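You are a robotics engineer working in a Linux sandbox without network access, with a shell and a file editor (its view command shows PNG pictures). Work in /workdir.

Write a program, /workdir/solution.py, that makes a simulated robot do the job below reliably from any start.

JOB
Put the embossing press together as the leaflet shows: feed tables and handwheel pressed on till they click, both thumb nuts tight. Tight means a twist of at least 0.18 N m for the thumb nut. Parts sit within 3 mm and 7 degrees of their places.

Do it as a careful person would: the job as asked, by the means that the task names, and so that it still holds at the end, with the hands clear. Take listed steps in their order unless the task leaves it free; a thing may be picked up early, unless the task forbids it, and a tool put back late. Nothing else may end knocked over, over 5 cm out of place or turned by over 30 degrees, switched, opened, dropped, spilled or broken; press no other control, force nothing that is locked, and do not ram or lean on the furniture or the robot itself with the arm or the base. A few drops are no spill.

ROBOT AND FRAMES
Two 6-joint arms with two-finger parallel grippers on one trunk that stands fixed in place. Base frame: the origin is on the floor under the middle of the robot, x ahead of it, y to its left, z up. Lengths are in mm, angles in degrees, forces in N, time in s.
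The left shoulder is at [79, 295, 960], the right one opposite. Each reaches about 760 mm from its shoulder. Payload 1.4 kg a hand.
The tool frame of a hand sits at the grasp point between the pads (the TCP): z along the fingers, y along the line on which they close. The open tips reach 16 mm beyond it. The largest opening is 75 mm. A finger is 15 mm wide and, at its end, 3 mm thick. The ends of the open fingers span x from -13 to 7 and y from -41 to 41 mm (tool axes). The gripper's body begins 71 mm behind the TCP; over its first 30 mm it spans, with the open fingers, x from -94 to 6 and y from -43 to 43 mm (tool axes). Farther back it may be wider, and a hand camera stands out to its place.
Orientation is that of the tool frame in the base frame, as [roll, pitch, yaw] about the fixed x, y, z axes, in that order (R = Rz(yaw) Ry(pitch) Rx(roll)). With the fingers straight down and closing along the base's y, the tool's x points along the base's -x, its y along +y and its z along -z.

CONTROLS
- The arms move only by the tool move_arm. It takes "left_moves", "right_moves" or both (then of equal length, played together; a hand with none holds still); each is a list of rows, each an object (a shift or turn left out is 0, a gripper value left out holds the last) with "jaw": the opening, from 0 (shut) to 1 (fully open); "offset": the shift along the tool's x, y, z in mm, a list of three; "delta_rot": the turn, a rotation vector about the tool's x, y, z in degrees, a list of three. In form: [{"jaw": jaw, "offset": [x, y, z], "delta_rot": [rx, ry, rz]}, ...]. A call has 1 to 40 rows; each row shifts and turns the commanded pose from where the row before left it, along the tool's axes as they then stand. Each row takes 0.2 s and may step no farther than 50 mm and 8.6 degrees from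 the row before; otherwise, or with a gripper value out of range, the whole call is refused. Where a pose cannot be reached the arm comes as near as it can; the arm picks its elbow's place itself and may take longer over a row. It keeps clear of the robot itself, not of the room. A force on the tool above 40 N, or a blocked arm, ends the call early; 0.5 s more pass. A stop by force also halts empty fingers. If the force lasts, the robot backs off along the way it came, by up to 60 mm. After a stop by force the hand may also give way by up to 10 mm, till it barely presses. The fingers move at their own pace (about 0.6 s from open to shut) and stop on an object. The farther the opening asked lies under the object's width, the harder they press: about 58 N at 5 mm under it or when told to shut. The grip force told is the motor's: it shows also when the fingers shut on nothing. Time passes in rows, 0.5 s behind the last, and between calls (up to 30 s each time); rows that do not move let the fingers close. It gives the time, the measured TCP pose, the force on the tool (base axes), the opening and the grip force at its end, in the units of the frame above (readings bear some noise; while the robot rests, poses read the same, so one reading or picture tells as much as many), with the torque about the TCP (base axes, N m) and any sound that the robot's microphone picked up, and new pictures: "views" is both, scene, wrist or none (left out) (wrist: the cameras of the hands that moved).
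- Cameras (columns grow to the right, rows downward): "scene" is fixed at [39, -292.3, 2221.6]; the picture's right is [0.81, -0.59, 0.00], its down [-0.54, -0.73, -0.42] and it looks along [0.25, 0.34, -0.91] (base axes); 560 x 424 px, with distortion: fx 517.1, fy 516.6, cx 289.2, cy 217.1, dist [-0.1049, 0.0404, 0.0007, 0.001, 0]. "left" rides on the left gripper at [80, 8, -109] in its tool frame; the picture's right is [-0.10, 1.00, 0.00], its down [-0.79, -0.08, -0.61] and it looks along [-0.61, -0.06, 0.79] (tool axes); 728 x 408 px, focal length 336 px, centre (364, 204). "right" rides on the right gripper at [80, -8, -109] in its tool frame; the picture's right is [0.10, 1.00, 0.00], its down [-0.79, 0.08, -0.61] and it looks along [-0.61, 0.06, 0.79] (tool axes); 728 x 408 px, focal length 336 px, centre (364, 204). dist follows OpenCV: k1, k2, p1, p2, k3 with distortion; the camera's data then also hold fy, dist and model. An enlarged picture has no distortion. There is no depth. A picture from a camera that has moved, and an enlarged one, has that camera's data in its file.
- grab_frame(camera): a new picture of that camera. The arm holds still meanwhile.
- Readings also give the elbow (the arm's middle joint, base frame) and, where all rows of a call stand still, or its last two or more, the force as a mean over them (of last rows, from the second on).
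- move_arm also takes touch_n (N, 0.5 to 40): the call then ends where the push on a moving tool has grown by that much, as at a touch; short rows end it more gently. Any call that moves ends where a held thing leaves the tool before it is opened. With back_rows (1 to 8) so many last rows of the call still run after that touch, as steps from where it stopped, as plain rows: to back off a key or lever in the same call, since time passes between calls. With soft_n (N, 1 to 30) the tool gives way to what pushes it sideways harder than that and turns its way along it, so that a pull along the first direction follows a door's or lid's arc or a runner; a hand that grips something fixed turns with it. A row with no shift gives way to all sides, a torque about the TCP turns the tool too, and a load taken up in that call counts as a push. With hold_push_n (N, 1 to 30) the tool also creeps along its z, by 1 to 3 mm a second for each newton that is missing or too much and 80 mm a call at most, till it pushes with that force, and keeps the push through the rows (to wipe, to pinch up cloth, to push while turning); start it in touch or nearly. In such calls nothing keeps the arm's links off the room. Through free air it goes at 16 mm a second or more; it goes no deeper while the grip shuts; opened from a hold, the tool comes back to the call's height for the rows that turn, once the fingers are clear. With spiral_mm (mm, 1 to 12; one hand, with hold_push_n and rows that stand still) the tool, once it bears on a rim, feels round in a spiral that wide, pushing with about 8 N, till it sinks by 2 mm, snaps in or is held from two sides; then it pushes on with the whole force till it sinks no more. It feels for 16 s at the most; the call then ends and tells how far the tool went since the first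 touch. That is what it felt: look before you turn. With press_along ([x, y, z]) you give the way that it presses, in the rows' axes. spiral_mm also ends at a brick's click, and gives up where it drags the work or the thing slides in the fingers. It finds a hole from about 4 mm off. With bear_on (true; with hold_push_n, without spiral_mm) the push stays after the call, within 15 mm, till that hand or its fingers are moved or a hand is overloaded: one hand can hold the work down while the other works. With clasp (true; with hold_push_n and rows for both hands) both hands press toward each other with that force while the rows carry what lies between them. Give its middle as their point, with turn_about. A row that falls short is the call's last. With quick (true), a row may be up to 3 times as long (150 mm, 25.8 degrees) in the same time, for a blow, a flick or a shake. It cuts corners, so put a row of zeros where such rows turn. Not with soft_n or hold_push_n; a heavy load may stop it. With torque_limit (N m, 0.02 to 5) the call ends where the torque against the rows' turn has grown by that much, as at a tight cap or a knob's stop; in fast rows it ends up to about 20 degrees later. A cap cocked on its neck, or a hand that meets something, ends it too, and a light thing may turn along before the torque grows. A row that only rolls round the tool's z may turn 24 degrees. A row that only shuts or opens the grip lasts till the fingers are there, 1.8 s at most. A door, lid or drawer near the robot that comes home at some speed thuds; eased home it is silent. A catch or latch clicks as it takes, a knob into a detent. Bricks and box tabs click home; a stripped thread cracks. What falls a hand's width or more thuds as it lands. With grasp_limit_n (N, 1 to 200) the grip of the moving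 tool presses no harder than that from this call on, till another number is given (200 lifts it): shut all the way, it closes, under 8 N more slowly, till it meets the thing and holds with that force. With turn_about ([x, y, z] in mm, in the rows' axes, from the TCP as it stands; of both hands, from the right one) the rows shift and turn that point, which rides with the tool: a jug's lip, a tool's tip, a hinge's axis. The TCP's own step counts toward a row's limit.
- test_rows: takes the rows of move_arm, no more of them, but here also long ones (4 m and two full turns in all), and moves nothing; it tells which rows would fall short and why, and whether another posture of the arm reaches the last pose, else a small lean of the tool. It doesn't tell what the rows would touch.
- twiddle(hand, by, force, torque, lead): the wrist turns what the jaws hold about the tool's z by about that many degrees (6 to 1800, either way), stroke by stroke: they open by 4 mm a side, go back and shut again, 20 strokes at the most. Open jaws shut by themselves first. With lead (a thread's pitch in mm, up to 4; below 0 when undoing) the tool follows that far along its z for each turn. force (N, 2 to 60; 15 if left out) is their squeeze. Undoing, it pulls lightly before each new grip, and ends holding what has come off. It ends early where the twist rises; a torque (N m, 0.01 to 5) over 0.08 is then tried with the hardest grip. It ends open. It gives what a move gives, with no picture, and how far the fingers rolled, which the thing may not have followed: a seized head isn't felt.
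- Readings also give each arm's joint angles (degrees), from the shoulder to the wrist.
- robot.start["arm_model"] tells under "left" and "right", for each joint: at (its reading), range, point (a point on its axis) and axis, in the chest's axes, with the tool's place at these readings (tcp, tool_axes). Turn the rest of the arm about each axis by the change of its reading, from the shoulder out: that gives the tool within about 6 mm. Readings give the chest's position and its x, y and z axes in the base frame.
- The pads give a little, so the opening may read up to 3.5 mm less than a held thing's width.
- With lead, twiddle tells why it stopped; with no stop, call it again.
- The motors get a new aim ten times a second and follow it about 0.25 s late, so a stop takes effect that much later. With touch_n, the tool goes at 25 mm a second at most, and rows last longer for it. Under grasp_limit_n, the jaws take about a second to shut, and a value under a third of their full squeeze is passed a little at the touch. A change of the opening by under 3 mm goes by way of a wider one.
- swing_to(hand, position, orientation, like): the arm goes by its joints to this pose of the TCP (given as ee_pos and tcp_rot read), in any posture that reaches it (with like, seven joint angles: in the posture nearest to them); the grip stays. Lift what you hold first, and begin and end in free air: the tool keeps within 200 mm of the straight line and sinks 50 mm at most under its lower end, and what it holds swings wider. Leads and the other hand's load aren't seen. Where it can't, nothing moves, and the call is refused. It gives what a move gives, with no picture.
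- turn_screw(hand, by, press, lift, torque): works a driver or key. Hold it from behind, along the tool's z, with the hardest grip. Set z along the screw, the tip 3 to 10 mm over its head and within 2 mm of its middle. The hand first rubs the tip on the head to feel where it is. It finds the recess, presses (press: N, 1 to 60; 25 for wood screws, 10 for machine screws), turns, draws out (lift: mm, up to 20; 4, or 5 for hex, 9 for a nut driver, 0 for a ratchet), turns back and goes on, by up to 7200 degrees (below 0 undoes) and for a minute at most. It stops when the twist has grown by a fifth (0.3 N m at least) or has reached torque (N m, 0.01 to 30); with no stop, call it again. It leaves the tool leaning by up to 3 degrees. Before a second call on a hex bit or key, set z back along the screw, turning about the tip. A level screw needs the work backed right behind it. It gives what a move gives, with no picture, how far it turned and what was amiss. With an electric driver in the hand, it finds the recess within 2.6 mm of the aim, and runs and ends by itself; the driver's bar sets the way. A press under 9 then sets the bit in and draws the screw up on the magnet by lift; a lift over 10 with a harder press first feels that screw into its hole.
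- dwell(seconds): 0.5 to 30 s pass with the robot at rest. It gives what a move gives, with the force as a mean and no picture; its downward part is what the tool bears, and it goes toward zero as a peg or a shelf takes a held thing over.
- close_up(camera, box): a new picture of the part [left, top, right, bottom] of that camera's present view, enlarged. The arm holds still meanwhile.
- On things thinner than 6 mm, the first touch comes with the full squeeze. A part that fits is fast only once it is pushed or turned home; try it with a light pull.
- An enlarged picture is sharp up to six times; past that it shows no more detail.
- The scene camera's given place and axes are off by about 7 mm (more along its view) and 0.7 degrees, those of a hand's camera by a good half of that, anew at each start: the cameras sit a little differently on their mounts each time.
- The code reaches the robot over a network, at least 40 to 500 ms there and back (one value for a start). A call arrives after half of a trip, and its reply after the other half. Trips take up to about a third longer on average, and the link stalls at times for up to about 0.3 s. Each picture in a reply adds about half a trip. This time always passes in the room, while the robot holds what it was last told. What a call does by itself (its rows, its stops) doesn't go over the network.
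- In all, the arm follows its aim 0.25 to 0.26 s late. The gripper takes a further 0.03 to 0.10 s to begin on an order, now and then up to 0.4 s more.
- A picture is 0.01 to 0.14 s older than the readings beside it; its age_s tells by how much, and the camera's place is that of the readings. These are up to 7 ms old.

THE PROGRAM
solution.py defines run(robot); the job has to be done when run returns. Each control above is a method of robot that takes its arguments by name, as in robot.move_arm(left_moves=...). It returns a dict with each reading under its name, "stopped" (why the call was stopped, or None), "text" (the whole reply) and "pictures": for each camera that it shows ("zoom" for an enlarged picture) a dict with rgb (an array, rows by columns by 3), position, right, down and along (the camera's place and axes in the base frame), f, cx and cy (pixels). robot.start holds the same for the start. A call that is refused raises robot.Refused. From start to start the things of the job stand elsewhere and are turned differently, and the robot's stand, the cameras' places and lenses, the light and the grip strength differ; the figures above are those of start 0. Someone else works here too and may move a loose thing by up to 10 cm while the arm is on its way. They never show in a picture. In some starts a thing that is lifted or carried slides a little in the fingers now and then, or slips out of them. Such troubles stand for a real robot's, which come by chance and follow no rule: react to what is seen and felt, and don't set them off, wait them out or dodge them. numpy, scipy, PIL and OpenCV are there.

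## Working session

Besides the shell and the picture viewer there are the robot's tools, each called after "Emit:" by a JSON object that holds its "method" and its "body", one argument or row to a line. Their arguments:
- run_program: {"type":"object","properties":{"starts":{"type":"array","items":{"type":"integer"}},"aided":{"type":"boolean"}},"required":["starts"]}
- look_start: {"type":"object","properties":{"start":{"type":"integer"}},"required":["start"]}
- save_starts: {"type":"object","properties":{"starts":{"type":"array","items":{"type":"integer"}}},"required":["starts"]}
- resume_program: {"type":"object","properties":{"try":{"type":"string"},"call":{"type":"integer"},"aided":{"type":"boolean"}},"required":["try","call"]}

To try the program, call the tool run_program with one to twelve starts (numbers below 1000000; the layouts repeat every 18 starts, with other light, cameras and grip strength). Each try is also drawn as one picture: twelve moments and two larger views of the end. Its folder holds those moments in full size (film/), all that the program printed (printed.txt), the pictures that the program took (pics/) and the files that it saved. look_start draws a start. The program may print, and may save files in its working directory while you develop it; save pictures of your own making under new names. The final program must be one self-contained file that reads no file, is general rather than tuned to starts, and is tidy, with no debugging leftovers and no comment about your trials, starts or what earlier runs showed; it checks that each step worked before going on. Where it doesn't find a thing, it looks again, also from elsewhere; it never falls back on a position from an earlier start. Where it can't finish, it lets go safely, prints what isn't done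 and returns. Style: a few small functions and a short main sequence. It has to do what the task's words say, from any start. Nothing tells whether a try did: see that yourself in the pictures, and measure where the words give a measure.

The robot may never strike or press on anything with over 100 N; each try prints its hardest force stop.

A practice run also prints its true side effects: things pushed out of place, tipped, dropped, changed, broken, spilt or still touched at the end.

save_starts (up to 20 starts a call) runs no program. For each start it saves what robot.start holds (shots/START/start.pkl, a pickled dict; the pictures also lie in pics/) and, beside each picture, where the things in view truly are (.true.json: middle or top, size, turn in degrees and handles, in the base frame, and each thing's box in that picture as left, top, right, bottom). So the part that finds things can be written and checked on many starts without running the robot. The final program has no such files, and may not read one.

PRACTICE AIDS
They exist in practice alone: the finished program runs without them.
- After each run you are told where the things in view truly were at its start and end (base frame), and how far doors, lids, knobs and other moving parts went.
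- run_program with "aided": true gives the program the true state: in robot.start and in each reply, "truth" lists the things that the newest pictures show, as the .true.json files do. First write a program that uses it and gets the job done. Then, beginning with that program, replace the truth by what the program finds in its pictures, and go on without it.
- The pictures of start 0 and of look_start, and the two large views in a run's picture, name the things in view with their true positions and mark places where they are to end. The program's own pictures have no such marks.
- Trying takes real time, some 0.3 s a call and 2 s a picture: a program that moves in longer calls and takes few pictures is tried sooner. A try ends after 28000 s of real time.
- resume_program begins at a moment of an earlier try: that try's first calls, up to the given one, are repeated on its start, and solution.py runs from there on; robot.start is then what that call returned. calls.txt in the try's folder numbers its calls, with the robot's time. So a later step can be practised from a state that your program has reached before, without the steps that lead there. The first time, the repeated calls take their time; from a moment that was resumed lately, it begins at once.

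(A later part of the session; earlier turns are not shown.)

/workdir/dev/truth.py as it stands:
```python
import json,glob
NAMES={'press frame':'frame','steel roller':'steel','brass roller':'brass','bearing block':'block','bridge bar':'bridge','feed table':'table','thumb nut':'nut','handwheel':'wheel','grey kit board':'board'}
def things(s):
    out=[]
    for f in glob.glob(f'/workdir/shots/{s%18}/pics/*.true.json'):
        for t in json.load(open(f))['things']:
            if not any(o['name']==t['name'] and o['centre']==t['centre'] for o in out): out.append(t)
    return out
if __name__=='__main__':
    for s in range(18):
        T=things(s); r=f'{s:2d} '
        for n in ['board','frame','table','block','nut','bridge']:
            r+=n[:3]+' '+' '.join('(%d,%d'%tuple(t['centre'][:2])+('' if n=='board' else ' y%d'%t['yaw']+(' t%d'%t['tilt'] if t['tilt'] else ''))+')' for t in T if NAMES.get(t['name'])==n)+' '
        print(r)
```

```bash
cd /workdir && cat src/50_plan.py src/60_scene.py
```

```text
# ---------------------------------------------------------------- choosing grasps

@dataclass
class Kind:
    """How a kind of part is held and put in. Heights count from its seat, along the way in."""
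    widths: dict        # by the yaw of the fingers' closing line, 0 for the part's y
    centres: list       # the points that the pads may close on
    shifts: tuple       # of the grasp, across the closing line
    stances: list       # turns that leave the part looking the same
    entry: float = 0    # where it first meets the press
    sunk: float = 0     # where it is surely in
    release: float = 0  # where the fingers let go
    weight: float = 0   # N
    slack: float = 7    # by how much the fingers open to let go
    roll: float = 0     # where the wrist had best stand at the seat
    way: tuple = (0, 0, 1)


HALF_TURNS = [np.eye(4), turn("z", 180)]
ROLLS = [turn("x", a) for a in (0, 12, -12, 24, -24)]
KINDS = {
    "frame": Kind({90: 11.9}, [(50, 0, 57), (-50, 0, 57)], (0,), [np.eye(4)], weight=15.8, slack=20),
    "table": Kind({0: 40, 90: 58}, [(0, 0, 2)], (0, 9, -9), HALF_TURNS, 4.5, 2.8, slack=12),
    "steel": Kind({0: 28}, [(0, 0, 1.5)], (0, -10, 10, 20), ROLLS, 55, 46, 22, 2.5),
    "block": Kind({90: 21.4, 0: 20}, [(0, 0, 2)], (0,), [a @ b for a in HALF_TURNS for b in (np.eye(4), turn("x", 180))], 42, 38.5, 6),
    "brass": Kind({0: 28}, [(0, 0, 0)], (0, -10, 10, 20), [a @ b for a in HALF_TURNS for b in ROLLS], 26, 17, 0, 2.3),
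    "bridge": Kind({0: 43.8}, [(0, 0, 5)], (0,), HALF_TURNS, 19, 15, weight=1.2),
    "nut": Kind({0: 27}, [(0, 0, 1)], (0,), [turn("z", a) for a in range(0, 360, 30)], 11, 7.2, 5, slack=17, roll=-85),
    "wheel": Kind({0: 47}, [(0, 0, 0)], (0,), [turn("x", a) for a in np.arange(0, 360, 22.5)], 12, 6, slack=14, way=(1, 0, 0)),
}
PAD_CENTRE = 9      # mm ahead of the TCP
HOVER = 42          # mm over a grasp, where the hand takes its last look


@dataclass(eq=False)
class Part:
    kind: str
    T: np.ndarray
    grip: np.ndarray = None     # its pose in the tool's axes while a hand holds it
    seat: np.ndarray = None     # its pose in the frame's axes once it is in

    @property
    def shape(self):
        return SHAPES[self.kind]


@dataclass
class Grasp:
    T: np.ndarray       # the tool in the part's axes
    width: float
    tilt: float = 0
    cost: float = 0

    @property
    def opening(self):
        return min(75, self.width + 14)


@dataclass
class Move:
    """Which hand takes a part how, from which pose to which."""
    cost: float = np.inf
    hand: Hand = None
    part: Part = None
    grasp: Grasp = None
    start: np.ndarray = None
    goal: np.ndarray = None
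    seat: np.ndarray = None     # the goal in the frame's axes, if it is a seat


@lru_cache(None)
def grasps(name):
    kind = KINDS[name]
    return [Grasp(pose(centre) @ turn("z", yaw + side) @ shift(-forward) @ turn("y", tilt) @ DOWN @ shift(z=-PAD_CENTRE),
                  width, tilt, abs(forward) / 15)
            for (yaw, width), centre, side, forward, tilt
            in product(kind.widths.items(), kind.centres, (0, 180), kind.shifts, range(-180, 180, 10))]


def working_grasps(name):
    """The grasps with which the camera sees a part go in, a nut can be turned and the frame hangs well."""
    return [grasp for grasp in grasps(name) if abs(grasp.tilt) <= (20 if name in ("nut", "frame") else 50)
            and (name != "wheel" or grasp.T[0, 0] > 0) and (name != "block" or grasp.width > 21)]


def strain(hand, tools, lifts, roll=0):
    """What it costs an arm to take each of these poses and to lift it; infinite where it can't."""
    margin = np.min([hand.margin(pose(lift) @ tools) for lift in lifts], axis=0)
    lean = np.degrees(np.arccos(-tools[..., 2, 2].clip(-1, 1)))
    cost = ((16 - margin).clip(min=0) / 8) ** 2 + (lean / 28) ** 2 + 3 * abs(tools[..., 2, 1])
    cost += ((hand.solve(tools)[..., 5] - roll) / (35 if roll else 150)) ** 2
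    return np.where((margin < 3) | (lean > 65), np.inf, cost)


def crowding(hand, poses, openings, obstacles):
    """What it costs a hand to pass these poses among the obstacles; infinite if it can't."""
    room = 7
    for T in poses:
        room = clearance(gripper_shape(*openings, whole=True), T, obstacles, room)
        if room < 1.5 or hand.meets_trunk(T):
            return np.inf
    return ((7 - room) / 2.5) ** 2


def roomiest(hand, tools, costs, limit, lifts, openings, obstacles):
    """Of these tool poses, the one that costs least with its crowding, if under the limit."""
    choice = np.inf, None
    for k in np.argsort(costs)[:12]:
        if costs[k] < min(limit, choice[0]):
            poses = [moved(tools[k], lift) for lift in lifts]
            poses.append(hand.raised(poses[-1], poses[-1][2, 3] + 45))
            choice = min(choice, (costs[k] + crowding(hand, poses, openings, obstacles), k), key=lambda c: c[0])
    return choice


def plan_move(hands, part, choices, goals, prices, lifts, obstacles, limit=np.inf, roll=0):
    """The cheapest way to take a part, by one of these grasps, to one of these goals."""
    kind, takeoff, options = KINDS[part.kind], [0 * UP, 18 * UP, HOVER * UP], []
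    starts, tools = part.T @ np.array(kind.stances), np.array([grasp.T for grasp in choices])[:, None]
    for hand in hands:
        picks = strain(hand, starts @ tools, takeoff)
        usable = np.flatnonzero(picks.min(1) < limit)
        for k, there in zip(usable, strain(hand, goals @ tools[usable], lifts, roll) + prices):
            options.append((choices[k].cost + picks[k].min() + there.min(), hand, choices[k], picks[k], there))
    move = Move()
    for least, hand, grasp, here, there in sorted(options, key=lambda option: option[0]):
        spare = min(limit, move.cost) - grasp.cost
        if least - grasp.cost >= spare:
            break
        b, goal = roomiest(hand, goals @ grasp.T, there, spare - here.min(), lifts,
                           (grasp.width, grasp.width + kind.slack), obstacles)
        if b < spare:
            a, start = roomiest(hand, starts @ grasp.T, here, spare - b, takeoff, (grasp.width, grasp.opening), obstacles)
            if a + b < spare:
                move = Move(grasp.cost + a + b, hand, part, grasp, starts[start], goals[goal])
    return move


# ---------------------------------------------------------------- what is where

KIT = {"bridge": 1, "wheel": 1, "nut": 2, "brass": 1, "steel": 1, "table": 2, "block": 2}
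WORKPLACE = np.array([440, 0, BOARD_HEIGHT])    # in front of the robot
STATIONS = [(0, -10, 150, 0), (1, -10, -210, 0), (1, 20, -120, 70), (0, 20, 120, -70), (1, -60, -30, 0), (0, -60, 0, 0),
            (1, 20, -280, -60), (0, 0, 220, 50), (1, 60, -200, 100), (0, 60, 0, -100)]   # hand, x and y on the board, yaw


class Scene:
    """The hands, and all that they have found."""

    def __init__(self, robot):
        self.hands = [Hand(robot, side) for side in ("left", "right")]
        self.board, self.frame, self.press = Part("board", None), Part("frame", None), SHAPES["frame"]
        self.loose, self.seated, self.rests, self.sightings = [], [], [], []

    def things(self, but=None):
        """The (shape, pose) of all that stands on the table."""
        parts = [part for part in (self.frame, *self.loose) if part is not but and part.grip is None and part.T is not None]
        return [(part.shape, part.T) for part in parts] + [(part.shape, self.frame.T @ part.seat) for part in self.seated]

    def obstacles(self, but=None):
        return [(SHAPES[name], self.board.T) for name in ("bench", "board", "leaflet")] + self.things(but)

    def missing(self, kind):
        return KIT[kind] - sum(part.kind == kind for part in self.loose + self.seated)

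    def seat(self, part, seat):
        part.seat = seat
        self.loose.remove(part)
        self.seated.append(part)
        self.press = joined([(self.frame.shape, np.eye(4))] + [(part.shape, part.seat) for part in self.seated])

    def make_way_for(self, hand):
        self.hands[hand is self.hands[0]].park()

    def visit(self, hand, target, yaw=0, distance=400):
        """Bring a hand's camera to bear on a place; tells whether it could."""
        T = hand.viewpoint(np.array(target, float), yaw, distance)
        if T is not None:
            self.make_way_for(hand)
            hand.travel(T)
        return T is not None

    def survey(self):
        """Find the board and the frame, learn from them how far the arms misread, and find the parts."""
        front = sum(self.calibrate(hand) for hand in self.hands)
        if self.frame.T is None or not front:
            raise Trouble("the press frame was not found")
        if front < 0:
            self.frame.T = self.frame.T @ turn("z", 180)
        self.search()

    def calibrate(self, hand):
        """Look at the board and the frame from several sides. Gives the evidence for the frame's front."""
        for x, y, yaw in ((0, 60, 0), (60, -60, 0), (-60, 120, -40), (0, 0, 40)):
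            middle = WORKPLACE if self.board.T is None else self.board.T[:3, 3]
            if self.visit(hand, middle + [x, y * hand.sign, 0], yaw * hand.sign, 450):
                found = spot_board(hand.look())
                if found.score > 0.4 and found.count > 190:
                    self.learn(hand, self.board, found)
                    if self.frame.T is not None or self.find_press(hand):
                        break
        evidence = 0
        for yaw in (-10, -95) if self.frame.T is not None else ():
            if self.visit(hand, self.frame.T[:3, 3] + 30 * UP, yaw * hand.sign, 290):
                view, found = self.sight_press(hand, 30)
                if found.score > LOOKS["frame"].sure:
                    evidence += lettering(view, found.T)
                    self.learn(hand, self.frame, found)
        return evidence

    def learn(self, hand, landmark, found):
        """Add a sighting, and adjust the joints' biases and the landmarks to all sightings."""
        spread = np.linalg.inv(found.weight / 12 + np.eye(6) * 1e-4) + np.diag(np.repeat([1.5, np.radians(0.4)], 3) ** 2)
        self.sightings.append((hand, hand.q, landmark, inv(hand.pose) @ found.T, np.linalg.cholesky(np.linalg.inv(spread)).T))
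        if landmark.T is None:
            landmark.T = found.T
        marks = [mark for mark in (self.board, self.frame) if mark.T is not None]

        def unpack(x):
            x = x.reshape(-1, 6)
            return dict(zip(self.hands, x)), {mark: nudge(mark.T, step) for mark, step in zip(marks, x[2:])}

        def misfit(x):
            bias, at = unpack(x)
            errors = [root @ gap(tool_pose(q + bias[arm], arm.shoulder) @ seen, at[mark]) for arm, q, mark, seen, root in self.sightings]
            level = [(at[mark][2] - [0, 0, 1, BOARD_HEIGHT]) / [tilt, tilt, 1, 2] for mark, tilt in zip(marks, (0.001, 0.03))]
            return np.concatenate(errors + level + [bias[arm] / [1, 1, 1, 3, 3, 3] for arm in self.hands])

        start = np.concatenate([arm.bias for arm in self.hands] + [np.zeros(6)] * len(marks))
        bias, at = unpack(least_squares(misfit, start, x_scale="jac", max_nfev=12).x)
        for arm in self.hands:
            arm.bias = bias[arm]
        for mark in marks:
            mark.T = at[mark]

    def sight_press(self, hand, reach, focus=None):
        """A picture of the press, and its fit near where it is expected."""
        view = hand.look(apply(self.frame.T, self.press.corners if focus is None else focus), 10 + reach)
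        hiding = [(part.shape, hand.pose @ part.grip) for part in self.loose if part is hand.held]
        return view, locate(view, self.press, self.frame.T, reach, hiding)

    def find_press(self, hand):
        """Search the hand's view for the press; tells whether it is there."""
        for place in blobs(hand.look(), "frame", self.board.T, (), 2):
            view = hand.look(place + box(-90, 90, -90, 90, -25, 70), 0)
            found = recognise(view, "frame", self.press, place, self.board.T, ())
            if found.score > LOOKS["frame"].sure:
                flipped = self.frame.T is not None and found.T[:3, 0] @ self.frame.T[:3, 0] < 0
                self.frame.T = found.T @ turn("z", 180 * flipped)
                return True
        return False

    def search(self, near=None):
        """Look from one place after another until no part is missing."""
        stations = [(self.hands[k], apply(self.board.T, (x, y, 0)), yaw) for k, x, y, yaw in STATIONS]
        if near is not None:
            stations.insert(0, (self.hands[int(near[1] < 0)], [*near[:2], BOARD_HEIGHT], 0))
        for hand, target, yaw in stations:
            if any(map(self.missing, KIT)) and self.visit(hand, target, yaw):
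                wide = hand.look()
                for kind in KIT:
                    self.collect(hand, wide, kind)
                self.rests += [(SHAPES["rest"], shift(*place[:2], BOARD_HEIGHT))
                               for place in blobs(wide, "rest", self.board.T, self.things() + self.rests, 4)]

    def collect(self, hand, wide, kind):
        """Take a close look at each patch of a missing part's colour."""
        shape = SHAPES[kind]
        for place in blobs(wide, kind, self.board.T, self.things(), 5):
            if not self.missing(kind):
                return
            view = hand.look(place + box(-1, 1, -1, 1, -0.3, 0.3) * (shape.radius + 8), 5)
            found = recognise(view, kind, shape, place, self.board.T, self.things())
            if found.score > LOOKS[kind].sure and self.plausible(view, shape, found):
                self.loose.append(Part(kind, found.T))

    def plausible(self, view, shape, found):
        """Whether a fit is mostly in sight, rests on the table and leaves room for all that is known."""
        whole = len(shape.edges_from(apply(inv(found.T), view.eye[:3, 3])))
        lowest = apply(found.T, shape.corners)[:, 2].min()
        return (found.count > 0.7 * whole and abs(lowest - BOARD_HEIGHT) < 22
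                and clearance(shape, found.T, self.things(), 1) > -2)
```

```bash
cd /workdir && cat src/70_handling.py src/80_fitting.py src/90_main.py
```

```text
# ---------------------------------------------------------------- picking and placing

def plan_seating(scene, part, seats, limit):
    """The cheapest move of a part straight into one of these seats."""
    kind, frame = KINDS[part.kind], scene.frame.T
    way, goals = frame[:3, :3] @ kind.way, np.array([frame @ seat @ stance for seat in seats for stance in kind.stances])
    lifts = [way * height for height in (kind.release, kind.release + 12, kind.entry + 14)]
    move = plan_move(scene.hands, part, working_grasps(part.kind), goals, 0, lifts, scene.obstacles(part), limit, kind.roll)
    move.seat = move.hand and inv(frame) @ move.goal
    return move


def free_spots(scene, part, count=6):
    """Bare places on the board, some way apart, those easiest to reach first."""
    spots = apply(scene.board.T, list(product(range(-80, 81, 20), range(-240, 241, 20), [0])))
    taken = np.vstack([apply(T, shape.points[::3]) for shape, T in scene.things(part) + scene.rests])
    room = np.linalg.norm(spots[:, None, :2] - taken[:, :2], axis=2).min(1) - part.shape.radius
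    room = np.minimum(room, np.linalg.norm(spots - scene.frame.T[:3, 3], axis=1) - 85 - part.shape.radius)
    cost = (45 - room).clip(min=0) * 6 + np.linalg.norm(spots[:, :2] - [340, 0], axis=1)
    chosen = []
    for k in np.argsort(cost):
        if room[k] > 10 and len(chosen) < count and all(np.linalg.norm(spots[k] - spot) > 50 for spot in chosen):
            chosen.append(spots[k])
    return chosen


def layings(scene, part, rests):
    """Poses in which a part may be laid on the board."""
    yaw = np.degrees(np.arctan2(scene.frame.T[1, 0], scene.frame.T[0, 0]))
    return [moved(lying(part.shape, turn("z", yaw + aside) @ rest, 0), spot)
            for spot, aside, rest in product(free_spots(scene, part), (0, 60, -60), rests)]


def plan_staging(scene, part, seats):
    """The cheapest move of a part to a bare place from which it can go in, or failing that onto another side."""
    kind, goals, prices, start = KINDS[part.kind], [], [], part.T
    tips = [LEVEL] + [turn(axis, degrees) for axis in "xy" for degrees in (14, -14) if start[2, 2] < 0.5]
    for part.T in layings(scene, part, [LEVEL]):
        onward = plan_seating(scene, part, seats, 18).cost
        for tip, stance in product(tips, kind.stances) if onward < np.inf else ():
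            goals.append(moved(lying(part.shape, pose(R=part.T[:3, :3]) @ tip @ stance, 0), [*part.T[:2, 3], scene.board.T[2, 3]]))
            prices.append(onward + 3 * (tip is not LEVEL))
    part.T = start
    if start[2, 2] < -0.5:
        sides = layings(scene, part, [turn(axis, degrees) for axis in "xy" for degrees in (100, -100)])
        goals, prices = goals + sides, prices + [40] * len(sides)
    if not goals:
        return Move()
    return plan_move(scene.hands, part, grasps(part.kind), np.array(goals), np.array(prices), [0 * UP, 30 * UP], scene.obstacles(part))


def choose(scene, kind, seats):
    """The next move for a part of this kind: straight in if that is comfortable, else by way of the board."""
    parts = [part for part in scene.loose if part.kind == kind]
    for plan in (lambda part: plan_seating(scene, part, seats, 13), lambda part: plan_staging(scene, part, seats),
                 lambda part: plan_seating(scene, part, seats, np.inf)):
        move = min(map(plan, parts), key=lambda move: move.cost, default=Move())
        if move.hand:
            return move
    raise Trouble(f"no {kind} can be reached" if parts else f"no {kind} was found")


def pick(scene, move):
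    """Look at a part from close by, take it and make sure that it is held."""
    hand, part, grasp = move.hand, move.part, move.grasp
    across = (move.start @ grasp.T)[:3, 1]
    way = unit(UP - across * across[2])
    scene.make_way_for(hand)
    hand.descend(moved(move.start @ grasp.T, way * HOVER), grasp.opening)
    view = hand.look(apply(move.start, part.shape.corners), 35)
    found = locate(view, part.shape, move.start, 18, scene.things(part), (10, 10, 8, 5, 5, 8))
    if found.score < LOOKS[part.kind].sure:
        raise Lost(part, f"the {part.kind} is not where it was")
    part.T = found.T
    distance, degrees = apart(found.T, move.start)
    if distance > 15 or degrees > 14:
        raise Trouble(f"the {part.kind} lies otherwise than it seemed")
    hand.land(part.T @ grasp.T, 2, way, up=10, side=1, tolerance=2)
    hand.jaws(0)
    if not -3.5 < hand.width - grasp.width < 2:
        hand.jaws(grasp.opening)
        raise Lost(part, f"the fingers missed the {part.kind}")
    part.grip, hand.held = inv(grasp.T), part
    part.grip[[0, 2], 3] = (inv(hand.pose) @ part.T)[[0, 2], 3]
    return way


def lift(hand, way):
    hand.glide([moved(hand.pose, way * 24)], 6)
    hand.rise()


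def let_go(hand, opening):
    """Hand the weight over, open, and draw the fingers out straight."""
    part, hand.held = hand.held, None
    part.T, part.grip, here = hand.pose @ part.grip, None, hand.pose
    hand.glide([here] * 3)
    hand.jaws(opening)
    hand.glide([moved(here, UP * 30)], 4)


def put_down(hand, goal):
    """Set the held part on the board."""
    tool = goal @ inv(hand.held.grip)
    hand.descend(moved(tool, UP * 8))
    hand.glide([moved(tool, -UP * 3)], 2)
    part = hand.held
    let_go(hand, min(75, hand.width + 14))
    part.T = goal


def frame_discomfort(T):
    """How awkward it is for the arms to work on a frame that stands so."""
    yaw = np.degrees(np.arctan2(-T[1, 0], -T[0, 0]))     # 0 where the stub points at the robot, 90 where to its right
    return (max(0, T[0, 3] - 400) / 45) ** 2 + ((T[1, 3] - 30) / 75) ** 2 + (max(0, abs(yaw - 55) - 38) / 15) ** 2


def plan_carry(scene):
    """The move and the path that bring the frame to a handier place, if there is one."""
    frame, others = scene.frame, scene.things(scene.frame) + scene.rests
    goals = [scene.board.T @ shift(x, y, 0.8) @ turn("z", yaw)
             for x, y, yaw in product(range(-70, 71, 14), range(-168, 169, 14), range(-180, -74, 15))]
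    costs = [frame_discomfort(T) + np.dot(apart(T, frame.T), (0.004, 0.008)) for T in goals]
    choice = frame_discomfort(frame.T) - 2.5, None, None
    for k in np.argsort(costs):
        if costs[k] >= choice[0]:
            break
        room = clearance(frame.shape, goals[k], others, 45)
        cost = costs[k] + ((45 - room) / 16) ** 2
        if room > 8 and cost < choice[0] - 0.2:
            move = plan_move(scene.hands, frame, working_grasps("frame"), goals[k][None], 0, [0 * UP, 30 * UP], scene.obstacles(frame))
            for height in (8, 25, 42, 60) if move.hand else ():
                path = [moved(T, UP * height) for T in [frame.T, *between(frame.T, goals[k], 10, 6)]]
                if (move.hand.margin(np.array(path) @ move.grasp.T).min() > 3
                        and all(clearance(frame.shape, T, others, 6) >= 6 for T in path[1:])):
                    choice = cost, move, path
                    break
    return choice[1:]


def position_frame(scene):
    """Stand the frame where both arms reach all its seats."""
    move, path = plan_carry(scene)
    if move:
        hand = move.hand
        pick(scene, move)
        tools = [T @ inv(scene.frame.grip) for T in path]
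        hand.glide([hand.pose, hand.pose, moved(hand.pose, path[0][:3, 3] - move.start[:3, 3])], rest=1)
        hand.glide([*tools[1:], moved(move.goal @ inv(scene.frame.grip), -2 * UP)], 7, 4)
        let_go(hand, move.grasp.width + KINDS["frame"].slack)
        scene.frame.T = move.goal
        refind_press(scene, hand)


def refind_press(scene, hand):
    """Look for the press where it was, and then all over the board."""
    for arm, yaw, distance in ((hand, 0, 290), *product(scene.hands, (-10, -70), [400])):
        if scene.visit(arm, scene.frame.T[:3, 3] + 30 * UP, yaw * arm.sign, distance):
            found = scene.sight_press(arm, 25)[1]
            if found.score > LOOKS["frame"].sure:
                scene.frame.T = found.T
                return
            if scene.find_press(arm):
                return
    raise Trouble("the press was not found")


# ---------------------------------------------------------------- putting parts in

TIGHT = 0.42        # N m as read at the wrist, whose own friction is up to 0.1
LIGHT_GRIP = 8      # N: enough to run a nut down, too little to strip it
ASIDE = [(0, 0), (1.2, 0), (-1.2, 0), (0, 1.2), (0, -1.2), (2.4, 0), (-2.4, 0), (0, 0)]


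class Fitting:
    """A held part on its way into its seat."""

    def __init__(self, scene, move):
        self.scene, self.hand, self.part, self.grasp, self.seat = scene, move.hand, move.part, move.grasp, move.seat
        self.kind = KINDS[self.part.kind]

    @property
    def way(self):
        return self.scene.frame.T[:3, :3] @ self.kind.way

    def place(self, height):
        """The part's pose at a height over its seat."""
        return moved(self.scene.frame.T @ self.seat, self.way * height)

    def tool(self, height):
        return self.place(height) @ inv(self.part.grip)

    def height(self, T=None):
        """How far a pose, or else the held part, is from the seat along the way in."""
        return gap(self.hand.pose @ self.part.grip if T is None else T, self.place(0))[:3] @ self.way

    def gauge(self, reach=5):
        """Measure in one picture how the part sits in the fingers and where the press stands."""
        scene, hand, shape = self.scene, self.hand, self.part.shape
        press, held, axes = [(scene.press, scene.frame.T)], hand.pose @ self.part.grip, hand.pose[:3, :3]
        view = hand.look(np.vstack([apply(held, shape.corners), apply(scene.frame.T, box(-60, 60, -50, 50, 12, 70))]), reach)
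        starts = [(0, 0, 0), (2.5, 2, 0), (-2.5, -2, 0), (2, -2.5, 0), (-2, 2.5, 0)] + [(0, 0, 7), (0, 0, -7)] * (reach > 8)
        found = best(fit(view, shape, nudge(held, np.r_[axes @ (x, 0, z), axes[:, 1] * np.radians(tilt)]), (3, 1, 3, 1.5, 6, 2.5),
                         axes, press, (8, 4, 2, 1.2), expected=held) for x, z, tilt in starts)
        frame = locate(view, scene.press, scene.frame.T, reach, [(shape, found.T)])
        if found.score < 0.4 or frame.score < 0.4:
            raise Trouble(f"the {self.part.kind} can't be made out over the press")
        self.part.grip, scene.frame.T = inv(hand.pose) @ found.T, frame.T

    def approach(self):
        """Bring the part to just short of the press."""
        near = self.kind.entry + 13
        self.hand.descend(moved(self.tool(near), UP * 25 * (1 - self.way[2])))
        self.gauge(18)
        if self.hand.margin(self.tool(self.kind.release)) < 1:
            raise Trouble(f"the {self.part.kind} has shifted in the fingers")

    def hover(self, goal):
        """Come to a pose that depends on the measurements, until these agree."""
        for _ in range(3):
            self.hand.land(goal(), 3, self.way, up=6)
            self.gauge()
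            miss = gap(goal(), self.hand.pose)[:3]
            if np.linalg.norm(miss - self.way * (miss @ self.way)) < 1:
                return

    def peck(self, asides=ASIDE):
        """Lower the part lightly, a little to one side each time that it meets the rim. Yields each time that it is in."""
        for ahead, across in asides:
            y = self.hand.pose[:3, 1]
            aside = ahead * np.cross(self.way, y) + across * y
            self.hover(lambda: moved(self.tool(self.kind.entry + 2.5), aside))
            self.hand.glide([moved(self.tool(self.kind.sunk - 3), aside)], 2, push=-1.5 * self.way)
            if self.height() < self.kind.sunk:
                yield
        raise Trouble(f"the {self.part.kind} does not go in")

    def dip(self):
        """Lead a roller in with its near end low, so that its collars find their way between the uprights."""
        def dipped(height, back, degrees=6):
            T = self.place(height)
            near = T[:3, 0] * np.sign(T[:3, 0] @ self.hand.pose[:3, 0])
            end = T[:3, 3] + 43 * near
            return pose(end - back * near) @ spin(np.cross(UP, near) * np.radians(degrees)) @ pose(-end) @ self.tool(height)

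        entry = self.kind.entry
        for _ in range(3):
            self.hover(lambda: dipped(entry + 2, 3))
            self.hand.glide([dipped(entry - 8, 3), dipped(entry - 9, -2.5)], 2)
            self.hand.glide([dipped(entry - 20, -2, 4), self.tool(self.kind.release + 1)], 4)
            self.gauge()
            if self.height() < self.kind.release + 6 and apart(self.hand.pose, self.tool(0))[1] < 4:
                return
            self.hand.glide([moved(self.hand.pose, UP * (entry + 6 - self.height()))], 4)
        raise Trouble(f"the {self.part.kind} roller does not go in")

    def clicked(self):
        return self.hand.heard.rfind("snap") > self.hand.heard.rfind("pop")

    def press(self, forces):
        """Push harder and harder until it clicks."""
        here = self.hand.pose
        for force in forces:
            if not self.clicked():
                self.hand.glide([here] * 3, push=-force * self.way, rest=1)

    def release(self):
        let_go(self.hand, min(75, self.grasp.width + self.kind.slack))

    def sight(self, expected, doubt=(2, 2, 3, 2, 2, 2), reach=5, focus=None):
        """Look at the press and at the part that has been let go in it."""
        scene, before = self.scene, self.scene.frame.T
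        view, frame = scene.sight_press(self.hand, reach, focus)
        if frame.score > 0.4:
            scene.frame.T = frame.T
        T = scene.frame.T @ inv(before) @ expected
        return best(fit(view, self.part.shape, moved(T, self.way * up) @ stance, doubt, screens=[(scene.press, scene.frame.T)])
                    for up, stance in product((0, 3), [turn("z", a) for a in (0, 10, 20)] if self.part.kind == "nut" else [LEVEL]))

    def confirm(self):
        """See that the part sits in its place."""
        found = self.sight(self.place(0), (2, 2, 3, 2, 2, 10 if self.part.kind == "nut" else 2))
        if found.score < 0.35:
            raise Lost(self.part, f"the {self.part.kind} is not in the press")
        self.part.T = found.T
        if apart(found.T, self.place(0))[0] > 3:
            raise Trouble(f"the {self.part.kind} does not sit right")
        self.scene.seat(self.part, self.seat)


def fit_table(job):
    """Lower it into its pocket, and click it home from above with the fingertips."""
    next(job.peck())
    top = moved(job.tool(0), UP * 20.2)
    job.release()
    for _ in range(2):
        if not job.clicked():
            job.hand.jaws(6)
            job.hand.land(moved(top, UP * 4), 2, tolerance=1.5)
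            job.hand.glide([top], 2)
            job.press((3, 6, 9, 13, 18))
            job.hand.glide([moved(top, UP * 20)], 4)
    job.hand.jaws(job.grasp.opening)
    job.part.T = job.place(1)
    if not job.clicked():
        raise Trouble("the feed table does not click")


def fit_roller(job):
    job.dip()
    job.release()


def fit_loosely(job):
    """A bearing block or the bridge."""
    next(job.peck())
    job.hand.glide([job.tool(job.kind.release)], 4)
    job.release()


def fit_wheel(job):
    """Slide it onto the stub and push until it clicks."""
    for _ in job.peck():
        job.hand.glide([job.tool(0)], 2)
        job.press((3, 6, 9, 13, 18))
        if job.clicked():
            return job.release()


class Wrench:
    """A hand that turns a nut on its stud, stroke by stroke."""

    def __init__(self, job):
        self.job, self.hand, self.height = job, job.hand, job.height()

    def stroke(self, grip):
        """The longest reachable run of tool poses round the stud, clockwise."""
        tools = np.array([self.job.place(self.height) @ turn("z", -yaw) @ grip for yaw in np.arange(0, 720, 7.5)])
        reachable = np.r_[False, self.hand.margin(tools) > 6, False]
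        runs = np.flatnonzero(np.diff(reachable)).reshape(-1, 2)
        return list(tools[slice(*runs[np.diff(runs).argmax()])])

    def rest_of(self, stroke):
        """The poses of a stroke that lie ahead of the hand."""
        return [T for T in stroke if self.hand.solve(T)[5] > self.hand.q[5] + 2]

    def start(self):
        """Turn the nut that is still held, and pull lightly to see whether the thread has taken it."""
        job, hand = self.job, self.hand
        hand.glide(self.rest_of(self.stroke(inv(job.part.grip))), 20, 8, push=-1.5 * UP, rest=1)
        here = hand.pose
        hand.glide([moved(here, 4 * UP)], 2, push=1.5 * UP, rest=1)
        if hand.pose[2, 3] - here[2, 3] > 2.5:
            hand.glide([moved(here, 8 * UP)])
            hand.glide([moved(T, 8 * UP) for T in self.stroke(inv(job.part.grip))[:1:-1]], 20, 8)
            return False
        hand.glide([here] * 2)
        hand.held = job.part.grip = None
        return True

    def wind_back(self):
        """Open, go back to the start of a stroke and look how high the nut stands; tells how far it has sunk."""
        job, hand, grip = self.job, self.hand, turn("y", -15) @ DOWN @ shift(z=-10)
        hand.jaws(job.grasp.width + job.kind.slack)
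        stroke = self.stroke(grip)
        hand.glide([T for T in stroke[::-1] if hand.solve(T)[5] < hand.q[5]] or stroke[:1], 20, 8)
        hand.trim += 0.5 * (hand.solve(stroke[0]) - hand.q)
        found = job.sight(job.place(self.height), (0.5, 0.5, 3, 2, 2, 10), 8, apply(job.seat, box(-35, 35, -35, 35, -40, 15)))
        if found.score < 0.4:
            raise Lost(job.part, "the thumb nut is off its stud")
        before, self.height, job.part.T = self.height, job.height(found.T), found.T
        self.turn = self.stroke(grip)
        hand.glide(self.turn[:1] * 2)
        return before - self.height

    def run_down(self):
        self.hand.jaws(0, LIGHT_GRIP)
        self.hand.glide(self.turn[1:], 20, 8, push=-UP, rest=1)

    def tighten(self):
        """Turn slowly with the full grip; tells whether the twist came up."""
        hand, stud = self.hand, self.job.place(0)
        hand.jaws(0)
        for _ in range(60):
            degrees = np.clip((TIGHT + 0.05 - hand.torque[2]) / np.radians(STIFFNESS[5] / 1000), 0.7, 2.5)
            hand.follow([stud @ turn("z", -degrees) @ inv(stud) @ hand.aim], rest=1)
            if hand.torque[2] > TIGHT:
                hand.glide([hand.pose] * 2)
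                return True
        return False


def fit_nut(job):
    """Start it on its thread, run it down with a light grip, and tighten it by measure."""
    wrench = next(wrench for wrench in (Wrench(job) for _ in job.peck()) if wrench.start())
    for _ in range(22):
        sunk = wrench.wind_back()
        if sunk > 0.3 or wrench.height > 2:
            wrench.run_down()
        elif wrench.tighten():
            job.hand.jaws(job.grasp.width + job.kind.slack)
            return job.hand.glide([moved(job.hand.pose, 30 * UP)], 4)
    raise Trouble("the thumb nut does not get tight")


# ---------------------------------------------------------------- the job

def both(seat):
    return [seat, turn("z", 180) @ seat]


STEPS = [("table", "feed tables", fit_table, both(shift(0, 37.1, 27.5))),
         ("steel", "steel roller", fit_roller, [shift(z=30.2)]),
         ("block", "bearing blocks", fit_loosely, both(shift(50, 0, 44.7))),
         ("brass", "brass roller", fit_roller, [shift(z=59.2)]),
         ("bridge", "bridge bar", fit_loosely, [shift(z=77.2)]),
         ("nut", "thumb nuts", fit_nut, both(shift(50, 13.5, 95.2))),
         ("wheel", "handwheel", fit_wheel, [shift(75, 0, 30.2)])]


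def free_hands(scene):
    """Lay down whatever is still held, and lift the hands clear."""
    for hand in scene.hands:
        part = hand.held
        if part and hand.width < min(KINDS[part.kind].widths.values()) - 6:
            hand.held = part.grip = None
            scene.loose.remove(part)
        elif part is scene.frame:
            let_go(hand, 32)
        elif part:
            hand.glide([moved(hand.pose, 12 * (scene.frame.T[:3, :3] @ KINDS[part.kind].way))])
            goals = np.array([T @ stance for T in layings(scene, part, [LEVEL]) for stance in KINDS[part.kind].stances])
            tools = goals @ inv(part.grip)
            _, k = roomiest(hand, tools, strain(hand, tools, [0 * UP, 30 * UP]), np.inf, [0 * UP], (round(hand.width) + 14,), scene.obstacles())
            put_down(hand, goals[k])
        hand.rise()


def recover(scene, trouble):
    """Get back to a state that is known."""
    print("Trouble:", trouble)
    hand = min(scene.hands, key=lambda hand: hand.parked)
    where = hand.pose[:3, 3]
    if isinstance(trouble, Lost) and trouble.part in scene.loose:
        scene.loose.remove(trouble.part)
    free_hands(scene)
    refind_press(scene, hand)
    scene.search(where)


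def install(scene, kind, procedure, seats):
    """One move: a part of this kind goes into a free seat, or to where it can be taken better."""
    move = choose(scene, kind, seats)
    lift(move.hand, pick(scene, move))
    if move.seat is None:
        return put_down(move.hand, move.goal)
    move.hand.heard = ""
    job = Fitting(scene, move)
    job.approach()
    procedure(job)
    job.confirm()


def persist(scene, action, done, tries=10):
    """Repeat an action until it has done its work, with a recovery after each trouble."""
    for _ in range(tries):
        if done():
            return
        try:
            action()
        except Trouble as trouble:
            recover(scene, trouble)
    if not done():
        raise Trouble("too many tries")


def run(robot):
    scene, todo = Scene(robot), list(STEPS)

    def free(seats):
        return [seat for seat in seats if all(apart(seat, part.seat)[0] > 5 for part in scene.seated)]

    try:
        scene.survey()
        persist(scene, lambda: position_frame(scene), lambda: plan_carry(scene)[0] is None, 3)
        for kind, _, procedure, seats in STEPS:
            persist(scene, lambda: install(scene, kind, procedure, free(seats)), lambda: not free(seats))
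            todo.pop(0)
        print("The press is put together.")
    except Trouble as trouble:
        print(f"Not done: {', '.join(step[1] for step in todo)} ({trouble}).")
        free_hands(scene)
    for hand in scene.hands:
        hand.park()
```

```bash
cd /workdir && cat dev/build.sh dev/dbg.py dev/t2.py dev/t3.py dev/t4.py dev/m.py dev/x.sh; python3 dev/truth.py
```

```text
#!/bin/bash
# dev/lib.py = library only; solution.py = library + given experiment (or the real main)
cd /workdir; cat src/[0-8]*.py > dev/lib.py; cat dev/lib.py ${1:-src/90_main.py} > solution.py


import pickle, time
np.set_printoptions(precision=2, suppress=True, linewidth=170)
LOG = open("log.txt", "w")
def log(*a): print(*a, file=LOG, flush=True)
def six(g): return np.r_[g[:3], np.degrees(g[3:])]
COUNT = [0]
def draw(view, items, tag, keep=True):
    im = view.rgb[:, :, ::-1].copy()
    for i, (shape, T) in enumerate(items):
        for u in view.edges(shape, T, [x for j, x in enumerate(items) if j != i])[1]:
            cv2.circle(im, (int(round(u[0] * 8)), int(round(u[1] * 8))), 4, [(0, 0, 255), (0, 255, 0), (0, 255, 255)][i % 3], -1, cv2.LINE_AA, 3)
    COUNT[0] += 1
    cv2.imwrite(f"o{COUNT[0]:03d}_{tag}.png", im[::-1, ::-1])
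    if keep: pickle.dump(dict(rgb=view.rgb, f=view.f, cx=view.centre[0] + .5, cy=view.centre[1] + .5, eye=view.eye, tool=view.screens[0][1], items=[T for _, T in items]), open(f"o{COUNT[0]:03d}_{tag}.pkl", "wb"))
"""offline: planner on true layouts"""
from t1 import *
NAMES={'press frame':'frame','steel roller':'steel','brass roller':'brass','bearing block':'block','bridge bar':'bridge','feed table':'table','thumb nut':'nut','handwheel':'wheel'}
def layout(s,rng):
    r,truth=load(s); P=[]
    for t in truth:
        k=NAMES.get(t['name'])
        if k in (None,'steel','brass','wheel'): continue
        R=turn('z',t['yaw'])
        if t['tilt']>=80: R=R@turn('y',90)
        elif k=='block' and t['tilt']>25: R=R@turn('x' if t['tilt']<33 else 'y',t['tilt']*rng.choice([-1,1]))
        elif k=='nut' and t['tilt']>25: R=turn('z',rng.uniform(0,360))@turn('x',t['tilt'])
        elif k!='frame': R=turn('y',-t['tilt'])@R
        P.append(Part(k,pose(t['centre'])@R@pose(-SHAPES[k].middle)))
    B=[t['centre'] for t in truth if 'board' in t['name']]; bx,by=B[0][:2] if B else {2:(495,-50),3:(495,-50)}[s]
    for k,o in (('steel',(6,190,780)),('brass',(71,190,780)),('wheel',(-4,-245,790))): P.append(Part(k,shift(bx+o[0],by+o[1],o[2])@turn('z',-90)))
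    F=[p for p in P if p.kind=='frame'][0]; P.remove(F)
    return [Hand(r,x) for x in ('left','right')],shift(bx,by,766),F.T,P
STEPS=[('table',shift(0,37.1,27.5)),('table',shift(0,-37.1,27.5)),('steel',shift(0,0,30.2)),('block',shift(50,0,44.7)),('block',shift(-50,0,44.7)),('brass',shift(0,0,59.2)),('bridge',shift(0,0,77.2)),('nut',shift(50,13.5,95.2)),('nut',shift(-50,-13.5,95.2)),('wheel',shift(75,0,30.2))]
def evaluate(H,B,F,P,clear=False):
    P=list(P); seated=[]; out=[]; todo=list(STEPS)
    while todo:
        k=todo[0][0]; K=KINDS[k]; seats=[s for n,s in todo if n==k]; way=F[:3,:3]@K.way; m=Move()
        goals=np.array([F@s@S for s in seats for S in K.stances])
        for p in [p for p in P if p.kind==k]:
            obs=[(SHAPES[n],B) for n in ('bench','board','leaflet')]+[(SHAPES['frame'],F)]+seated+[(q.shape,q.T) for q in P if q is not p and (not clear or np.linalg.norm((q.T-F)[:2,3])>120)]
            n=plan_move(H,p,working_grasps(k),goals,0,[way*K.release,way*(K.release+12),way*(K.entry+14)],obs,min(m.cost,30),K.roll)
            if n.cost<m.cost: m=n
        if m.hand:
            i=min(range(len(todo)),key=lambda i:(todo[i][0]!=k,apart(F@todo[i][1],m.goal)[0])); P.remove(m.part); out.append(f'{k[:3]} {m.hand.side[0]}{m.grasp.tilt:+3d} {m.cost:4.1f}')
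        else: i=0; P.remove([p for p in P if p.kind==k][0]); out.append(f'{k[:3]} ---------')
        seated.append((SHAPES[k],F@todo.pop(i)[1]))
    return out
if __name__=='__main__':
    rng=np.random.default_rng(0)
    for s in map(int,sys.argv[2:]):
        H,B,F,P=layout(s,rng); t=time.time(); F=shift(min(F[0,3],B[0,3]+45),F[1,3],766.5)@turn('z',float(sys.argv[1]))
        print(f'{s:2d}',F[:2,3].round(),'|'.join(evaluate(H,B,F,P,True)),round(time.time()-t),flush=True)
"""seat costs by frame pose (no pick)"""
from t2 import *
H,B,F,P=layout(12,np.random.default_rng(0))
feas=[]; seated=[]
for k,seat in STEPS:
    K=KINDS[k]; way=np.array(K.way,float); L=[]
    obs=[(SHAPES['frame'],np.eye(4)),(SHAPES['bench'],shift(z=6))]+seated
    for g in working_grasps(k):
        for S in K.stances:
            T=seat@S@g.T
            if T[2,2]>-.42: continue
            room=min(clearance(gripper_shape(g.width,g.width+K.slack,whole=True),moved(T,way*d),obs,7) for d in (K.release,K.release+12,K.entry+14))
            if room>=1.5: L.append((T,g.cost+((7-room)/2.5)**2,g,room))
    seated.append((SHAPES[k],seat)); feas.append(L)
    d={}
    for T,c,g,room in L:
        if abs(T[2,1])<.01: d[(g.width,round(g.cost*15),g.tilt)]=max(d.get((g.width,round(g.cost*15),g.tilt),0),room)
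    print(k,len(L),' '.join(f'w{a:g}s{b}t{c}:{r:.1f}' for (a,b,c),r in d.items())[:600])
for yaw in (-60,-75,-90,-105,-120,-150,180):
  for x in (380,430,480,530):
    row=[]
    for y in (-60,30,120):
        F=shift(x,y,766.5)@turn('z',yaw); cs=[]
        for (k,seat),L in zip(STEPS,feas):
            K=KINDS[k]; way=F[:3,:3]@K.way; T=F@np.array([l[0] for l in L]); c=np.array([l[1] for l in L])
            hs=H[:1] if k in('steel','brass') else H[1:] if k=='wheel' else H
            cs.append(min((strain(h,T,[way*K.release,way*(K.entry+14)],K.roll)+c).min() for h in hs))
        row.append(f'{np.minimum(cs,50).sum():5.1f} '+''.join('-' if c>50 else str(int(min(c,9))) for c in cs))
    print(yaw,x,'  '.join(row))
"""offline: whole plan on true layouts"""
from t2 import layout
from t1 import *
def sim(s,rng,flip=False):
    H,B,F,P=layout(s,rng); r,_=load(s); sc=Scene(r); sc.board.T=B; sc.frame.T=F; sc.loose=P; t=time.time()
    sc.rests=[(SHAPES['rest'],B@shift(75,-195))]
    m,path=plan_carry(sc); out=[f'{s:2d} {F[:2,3].round()} d{frame_discomfort(F):.1f}']
    if m:
        sc.frame.T=m.goal; out.append(f'carry {m.hand.side[0]}{m.grasp.tilt} c{m.cost:.1f} to {m.goal[:2,3].round()} y{np.degrees(np.arctan2(m.goal[1,0],m.goal[0,0])):.0f} d{frame_discomfort(m.goal):.1f} room{clearance(SHAPES["frame"],m.goal,sc.things(sc.frame)+sc.rests,45):.0f} h{path[0][2,3]-F[2,3]:.0f} ({time.time()-t:.0f}s)')
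    for kind,_,_,seats in STEPS:
        for i in range(7):
            free=[x for x in seats if all(apart(x,p.seat)[0]>5 for p in sc.seated)]
            if not free: break
            try: m=choose(sc,kind,free)
            except Trouble as e: out.append('FAIL '+kind); sc.seat([p for p in sc.loose if p.kind==kind][0],free[0]); continue
            out.append(f'{kind[:2]}{">" if m.seat is None else " "}{m.hand.side[0]}{m.cost:.0f}')
            if m.seat is None: m.part.T=moved(lying(m.part.shape,turn('z',np.degrees(np.arctan2(m.goal[1,0],m.goal[0,0]))),766),[*m.goal[:2,3],0]) if abs(m.goal[2,2])>.9 else m.goal
            else: sc.seat(m.part,m.seat)
    print('|'.join(out),round(time.time()-t),flush=True)
for s in map(int,sys.argv[1:]): sim(s,np.random.default_rng(s))
#!/usr/bin/env python3
"""montage: m.py out cols scale [rot] files..."""
import sys,cv2,numpy as np,os
out,cols,sc=sys.argv[1],int(sys.argv[2]),float(sys.argv[3]); fs=sys.argv[4:]
rot=fs[0]=='rot'
if rot: fs=fs[1:]
ims=[]
for f in fs:
    crop=None
    if '@' in f: f,c=f.split('@'); crop=[int(x) for x in c.split(',')]
    im=cv2.imread(f)
    if crop: im=im[crop[1]:crop[3],crop[0]:crop[2]]
    if rot: im=im[::-1,::-1].copy()
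    im=cv2.resize(im,None,fx=sc,fy=sc,interpolation=cv2.INTER_CUBIC if sc>1 else cv2.INTER_AREA)
    cv2.putText(im,os.path.basename(f)[:-4],(3,14),0,0.5,(0,0,255),1); ims.append(im)
H=max(i.shape[0] for i in ims);W=max(i.shape[1] for i in ims)
M=np.zeros((H*((len(ims)+cols-1)//cols),W*cols,3),np.uint8)
for k,i in enumerate(ims): M[k//cols*H:k//cols*H+i.shape[0],k%cols*W:k%cols*W+i.shape[1]]=i
cv2.imwrite(out,M)
#!/bin/bash
cd /workdir; cat src/[0-8]*.py > dev/lib.py; cat dev/lib.py dev/dbg.py "$@" > solution.py; python3 -m py_compile solution.py
 0 boa (445,100) fra (480,100 y-90) tab (315,322 y96 t10) (375,133 y-96) blo (398,-209 y89) (546,13 y162) nut (402,-53 y-73) (517,-195 y-1 t30) bri (520,-95 y-90) 
 1 boa (395,50) fra (501,65 y87 t2) tab (290,262 y4) (313,132 y111) blo (306,199 y133) (398,-296 y-171) nut (255,-175 y-112) (325,67 y-22) bri (470,-145 y-90) 
 2 boa  fra (590,-46 y-112) tab (469,210 y-162) (419,-148 y101 t9) blo (456,-292 y-98) (465,-356 y-97 t90) nut (598,-177 y55) (415,53 y-160) bri (589,-368 y157) 
 3 boa  fra (573,-43 y3 t2) tab (408,102 y43) (395,-69 y174) blo (405,-380 y170) (552,-349 y-113 t30) nut (369,-318 y-130) (601,-150 y162) bri (570,-245 y-90) 
 4 boa (395,-50) fra (445,-24 y-177) tab (295,158 y92) (273,-75 y-51 t8) blo (262,-205 y-72) (306,-392 y157) nut (401,-414 y-96) (266,-269 y-98) bri (470,-245 y-90) 
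 5 boa (395,50) fra (407,69 y80) tab (298,307 y-39) (275,156 y-163 t9) blo (269,-161 y-74) (412,-37 y-171) nut (262,-37 y-3) (350,-86 y19) bri (470,-145 y-90) 
 6 boa (395,50) fra (465,30 y51) tab (295,212 y-74) (275,-80 y-92 t13) blo (325,103 y132) (255,-1 y-173) nut (392,-304 y84) (324,-190 y113) bri (470,-145 y-90) 
 7 boa (445,100) fra (562,147 y-95 t3) tab (324,123 y34 t8) (345,246 y-129) blo (392,102 y63) (541,-194 y14 t17) nut (326,-163 y162 t8) (451,176 y86) bri (520,-95 y-90) 
 8 boa (395,50) fra (449,24 y-18) tab (294,320 y3) (274,75 y26 t8) blo (259,-26 y88) (272,-148 y67 t30) nut (345,-104 y109) (317,-234 y58) bri (435,-291 y-161) 
 9 boa (445,-100) fra (530,-112 y-177 t2) tab (377,135 y-93) (417,-148 y-119) blo (320,-345 y62) (383,-221 y89) nut (340,-238 y74) (329,-87 y-119 t40) bri (520,-295 y-90) 
10 boa (445,100) fra (514,89 y47) tab (357,343 y-57) (318,224 y-99 t9) blo (307,150 y62) (311,56 y165) nut (389,-192 y68 t36) (490,-241 y-78) bri (520,-95 y-90) 
11 boa (445,50) fra (389,58 y-90) tab (377,285 y-93) (324,186 y43 t8) blo (542,135 y3) (343,-177 y61) nut (387,-103 y-32) (519,61 y18) bri (402,-321 y146) 
12 boa (345,0) fra (380,0 y-90) tab (222,217 y-177 t9) (262,38 y121) blo (224,-40 y-100 t13) (398,-98 y-174) nut (286,-198 y142) (226,-174 y59 t31) bri (420,-195 y-90) 
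13 boa (445,0) fra (519,-1 y-69) tab (374,-81 y-100) (385,110 y-51) blo (306,51 y-28) (359,-22 y107) nut (417,-188 y12) (328,-247 y43 t32) bri (520,-195 y-90) 
14 boa (345,-50) fra (437,-38 y166 t2) tab (277,185 y-93) (238,-6 y94) blo (463,-160 y-8 t36) (286,-11 y13) nut (448,-319 y-51) (238,-124 y-107) bri (237,-335 y100) 
15 boa (445,-100) fra (528,-113 y175 t2) tab (327,113 y-175 t10) (353,-60 y141) blo (399,-396 y65 t40) (358,-158 y-71) nut (328,-280 y-138 t32) (373,-339 y-96) bri (520,-295 y-90) 
16 boa (545,50) fra (505,60 y-52) tab (418,291 y83 t9) (413,206 y-89) blo (454,-179 y173) (619,-38 y6) nut (510,-84 y-32) (564,-327 y-149) bri (620,-145 y-90) 
17 boa (395,-50) fra (430,-50 y-90) tab (311,170 y147) (303,19 y141) blo (494,-351 y-179 t30) (488,43 y-104) nut (276,-210 y-131 t7) (305,-369 y-156) bri (419,-414 y92) 
```

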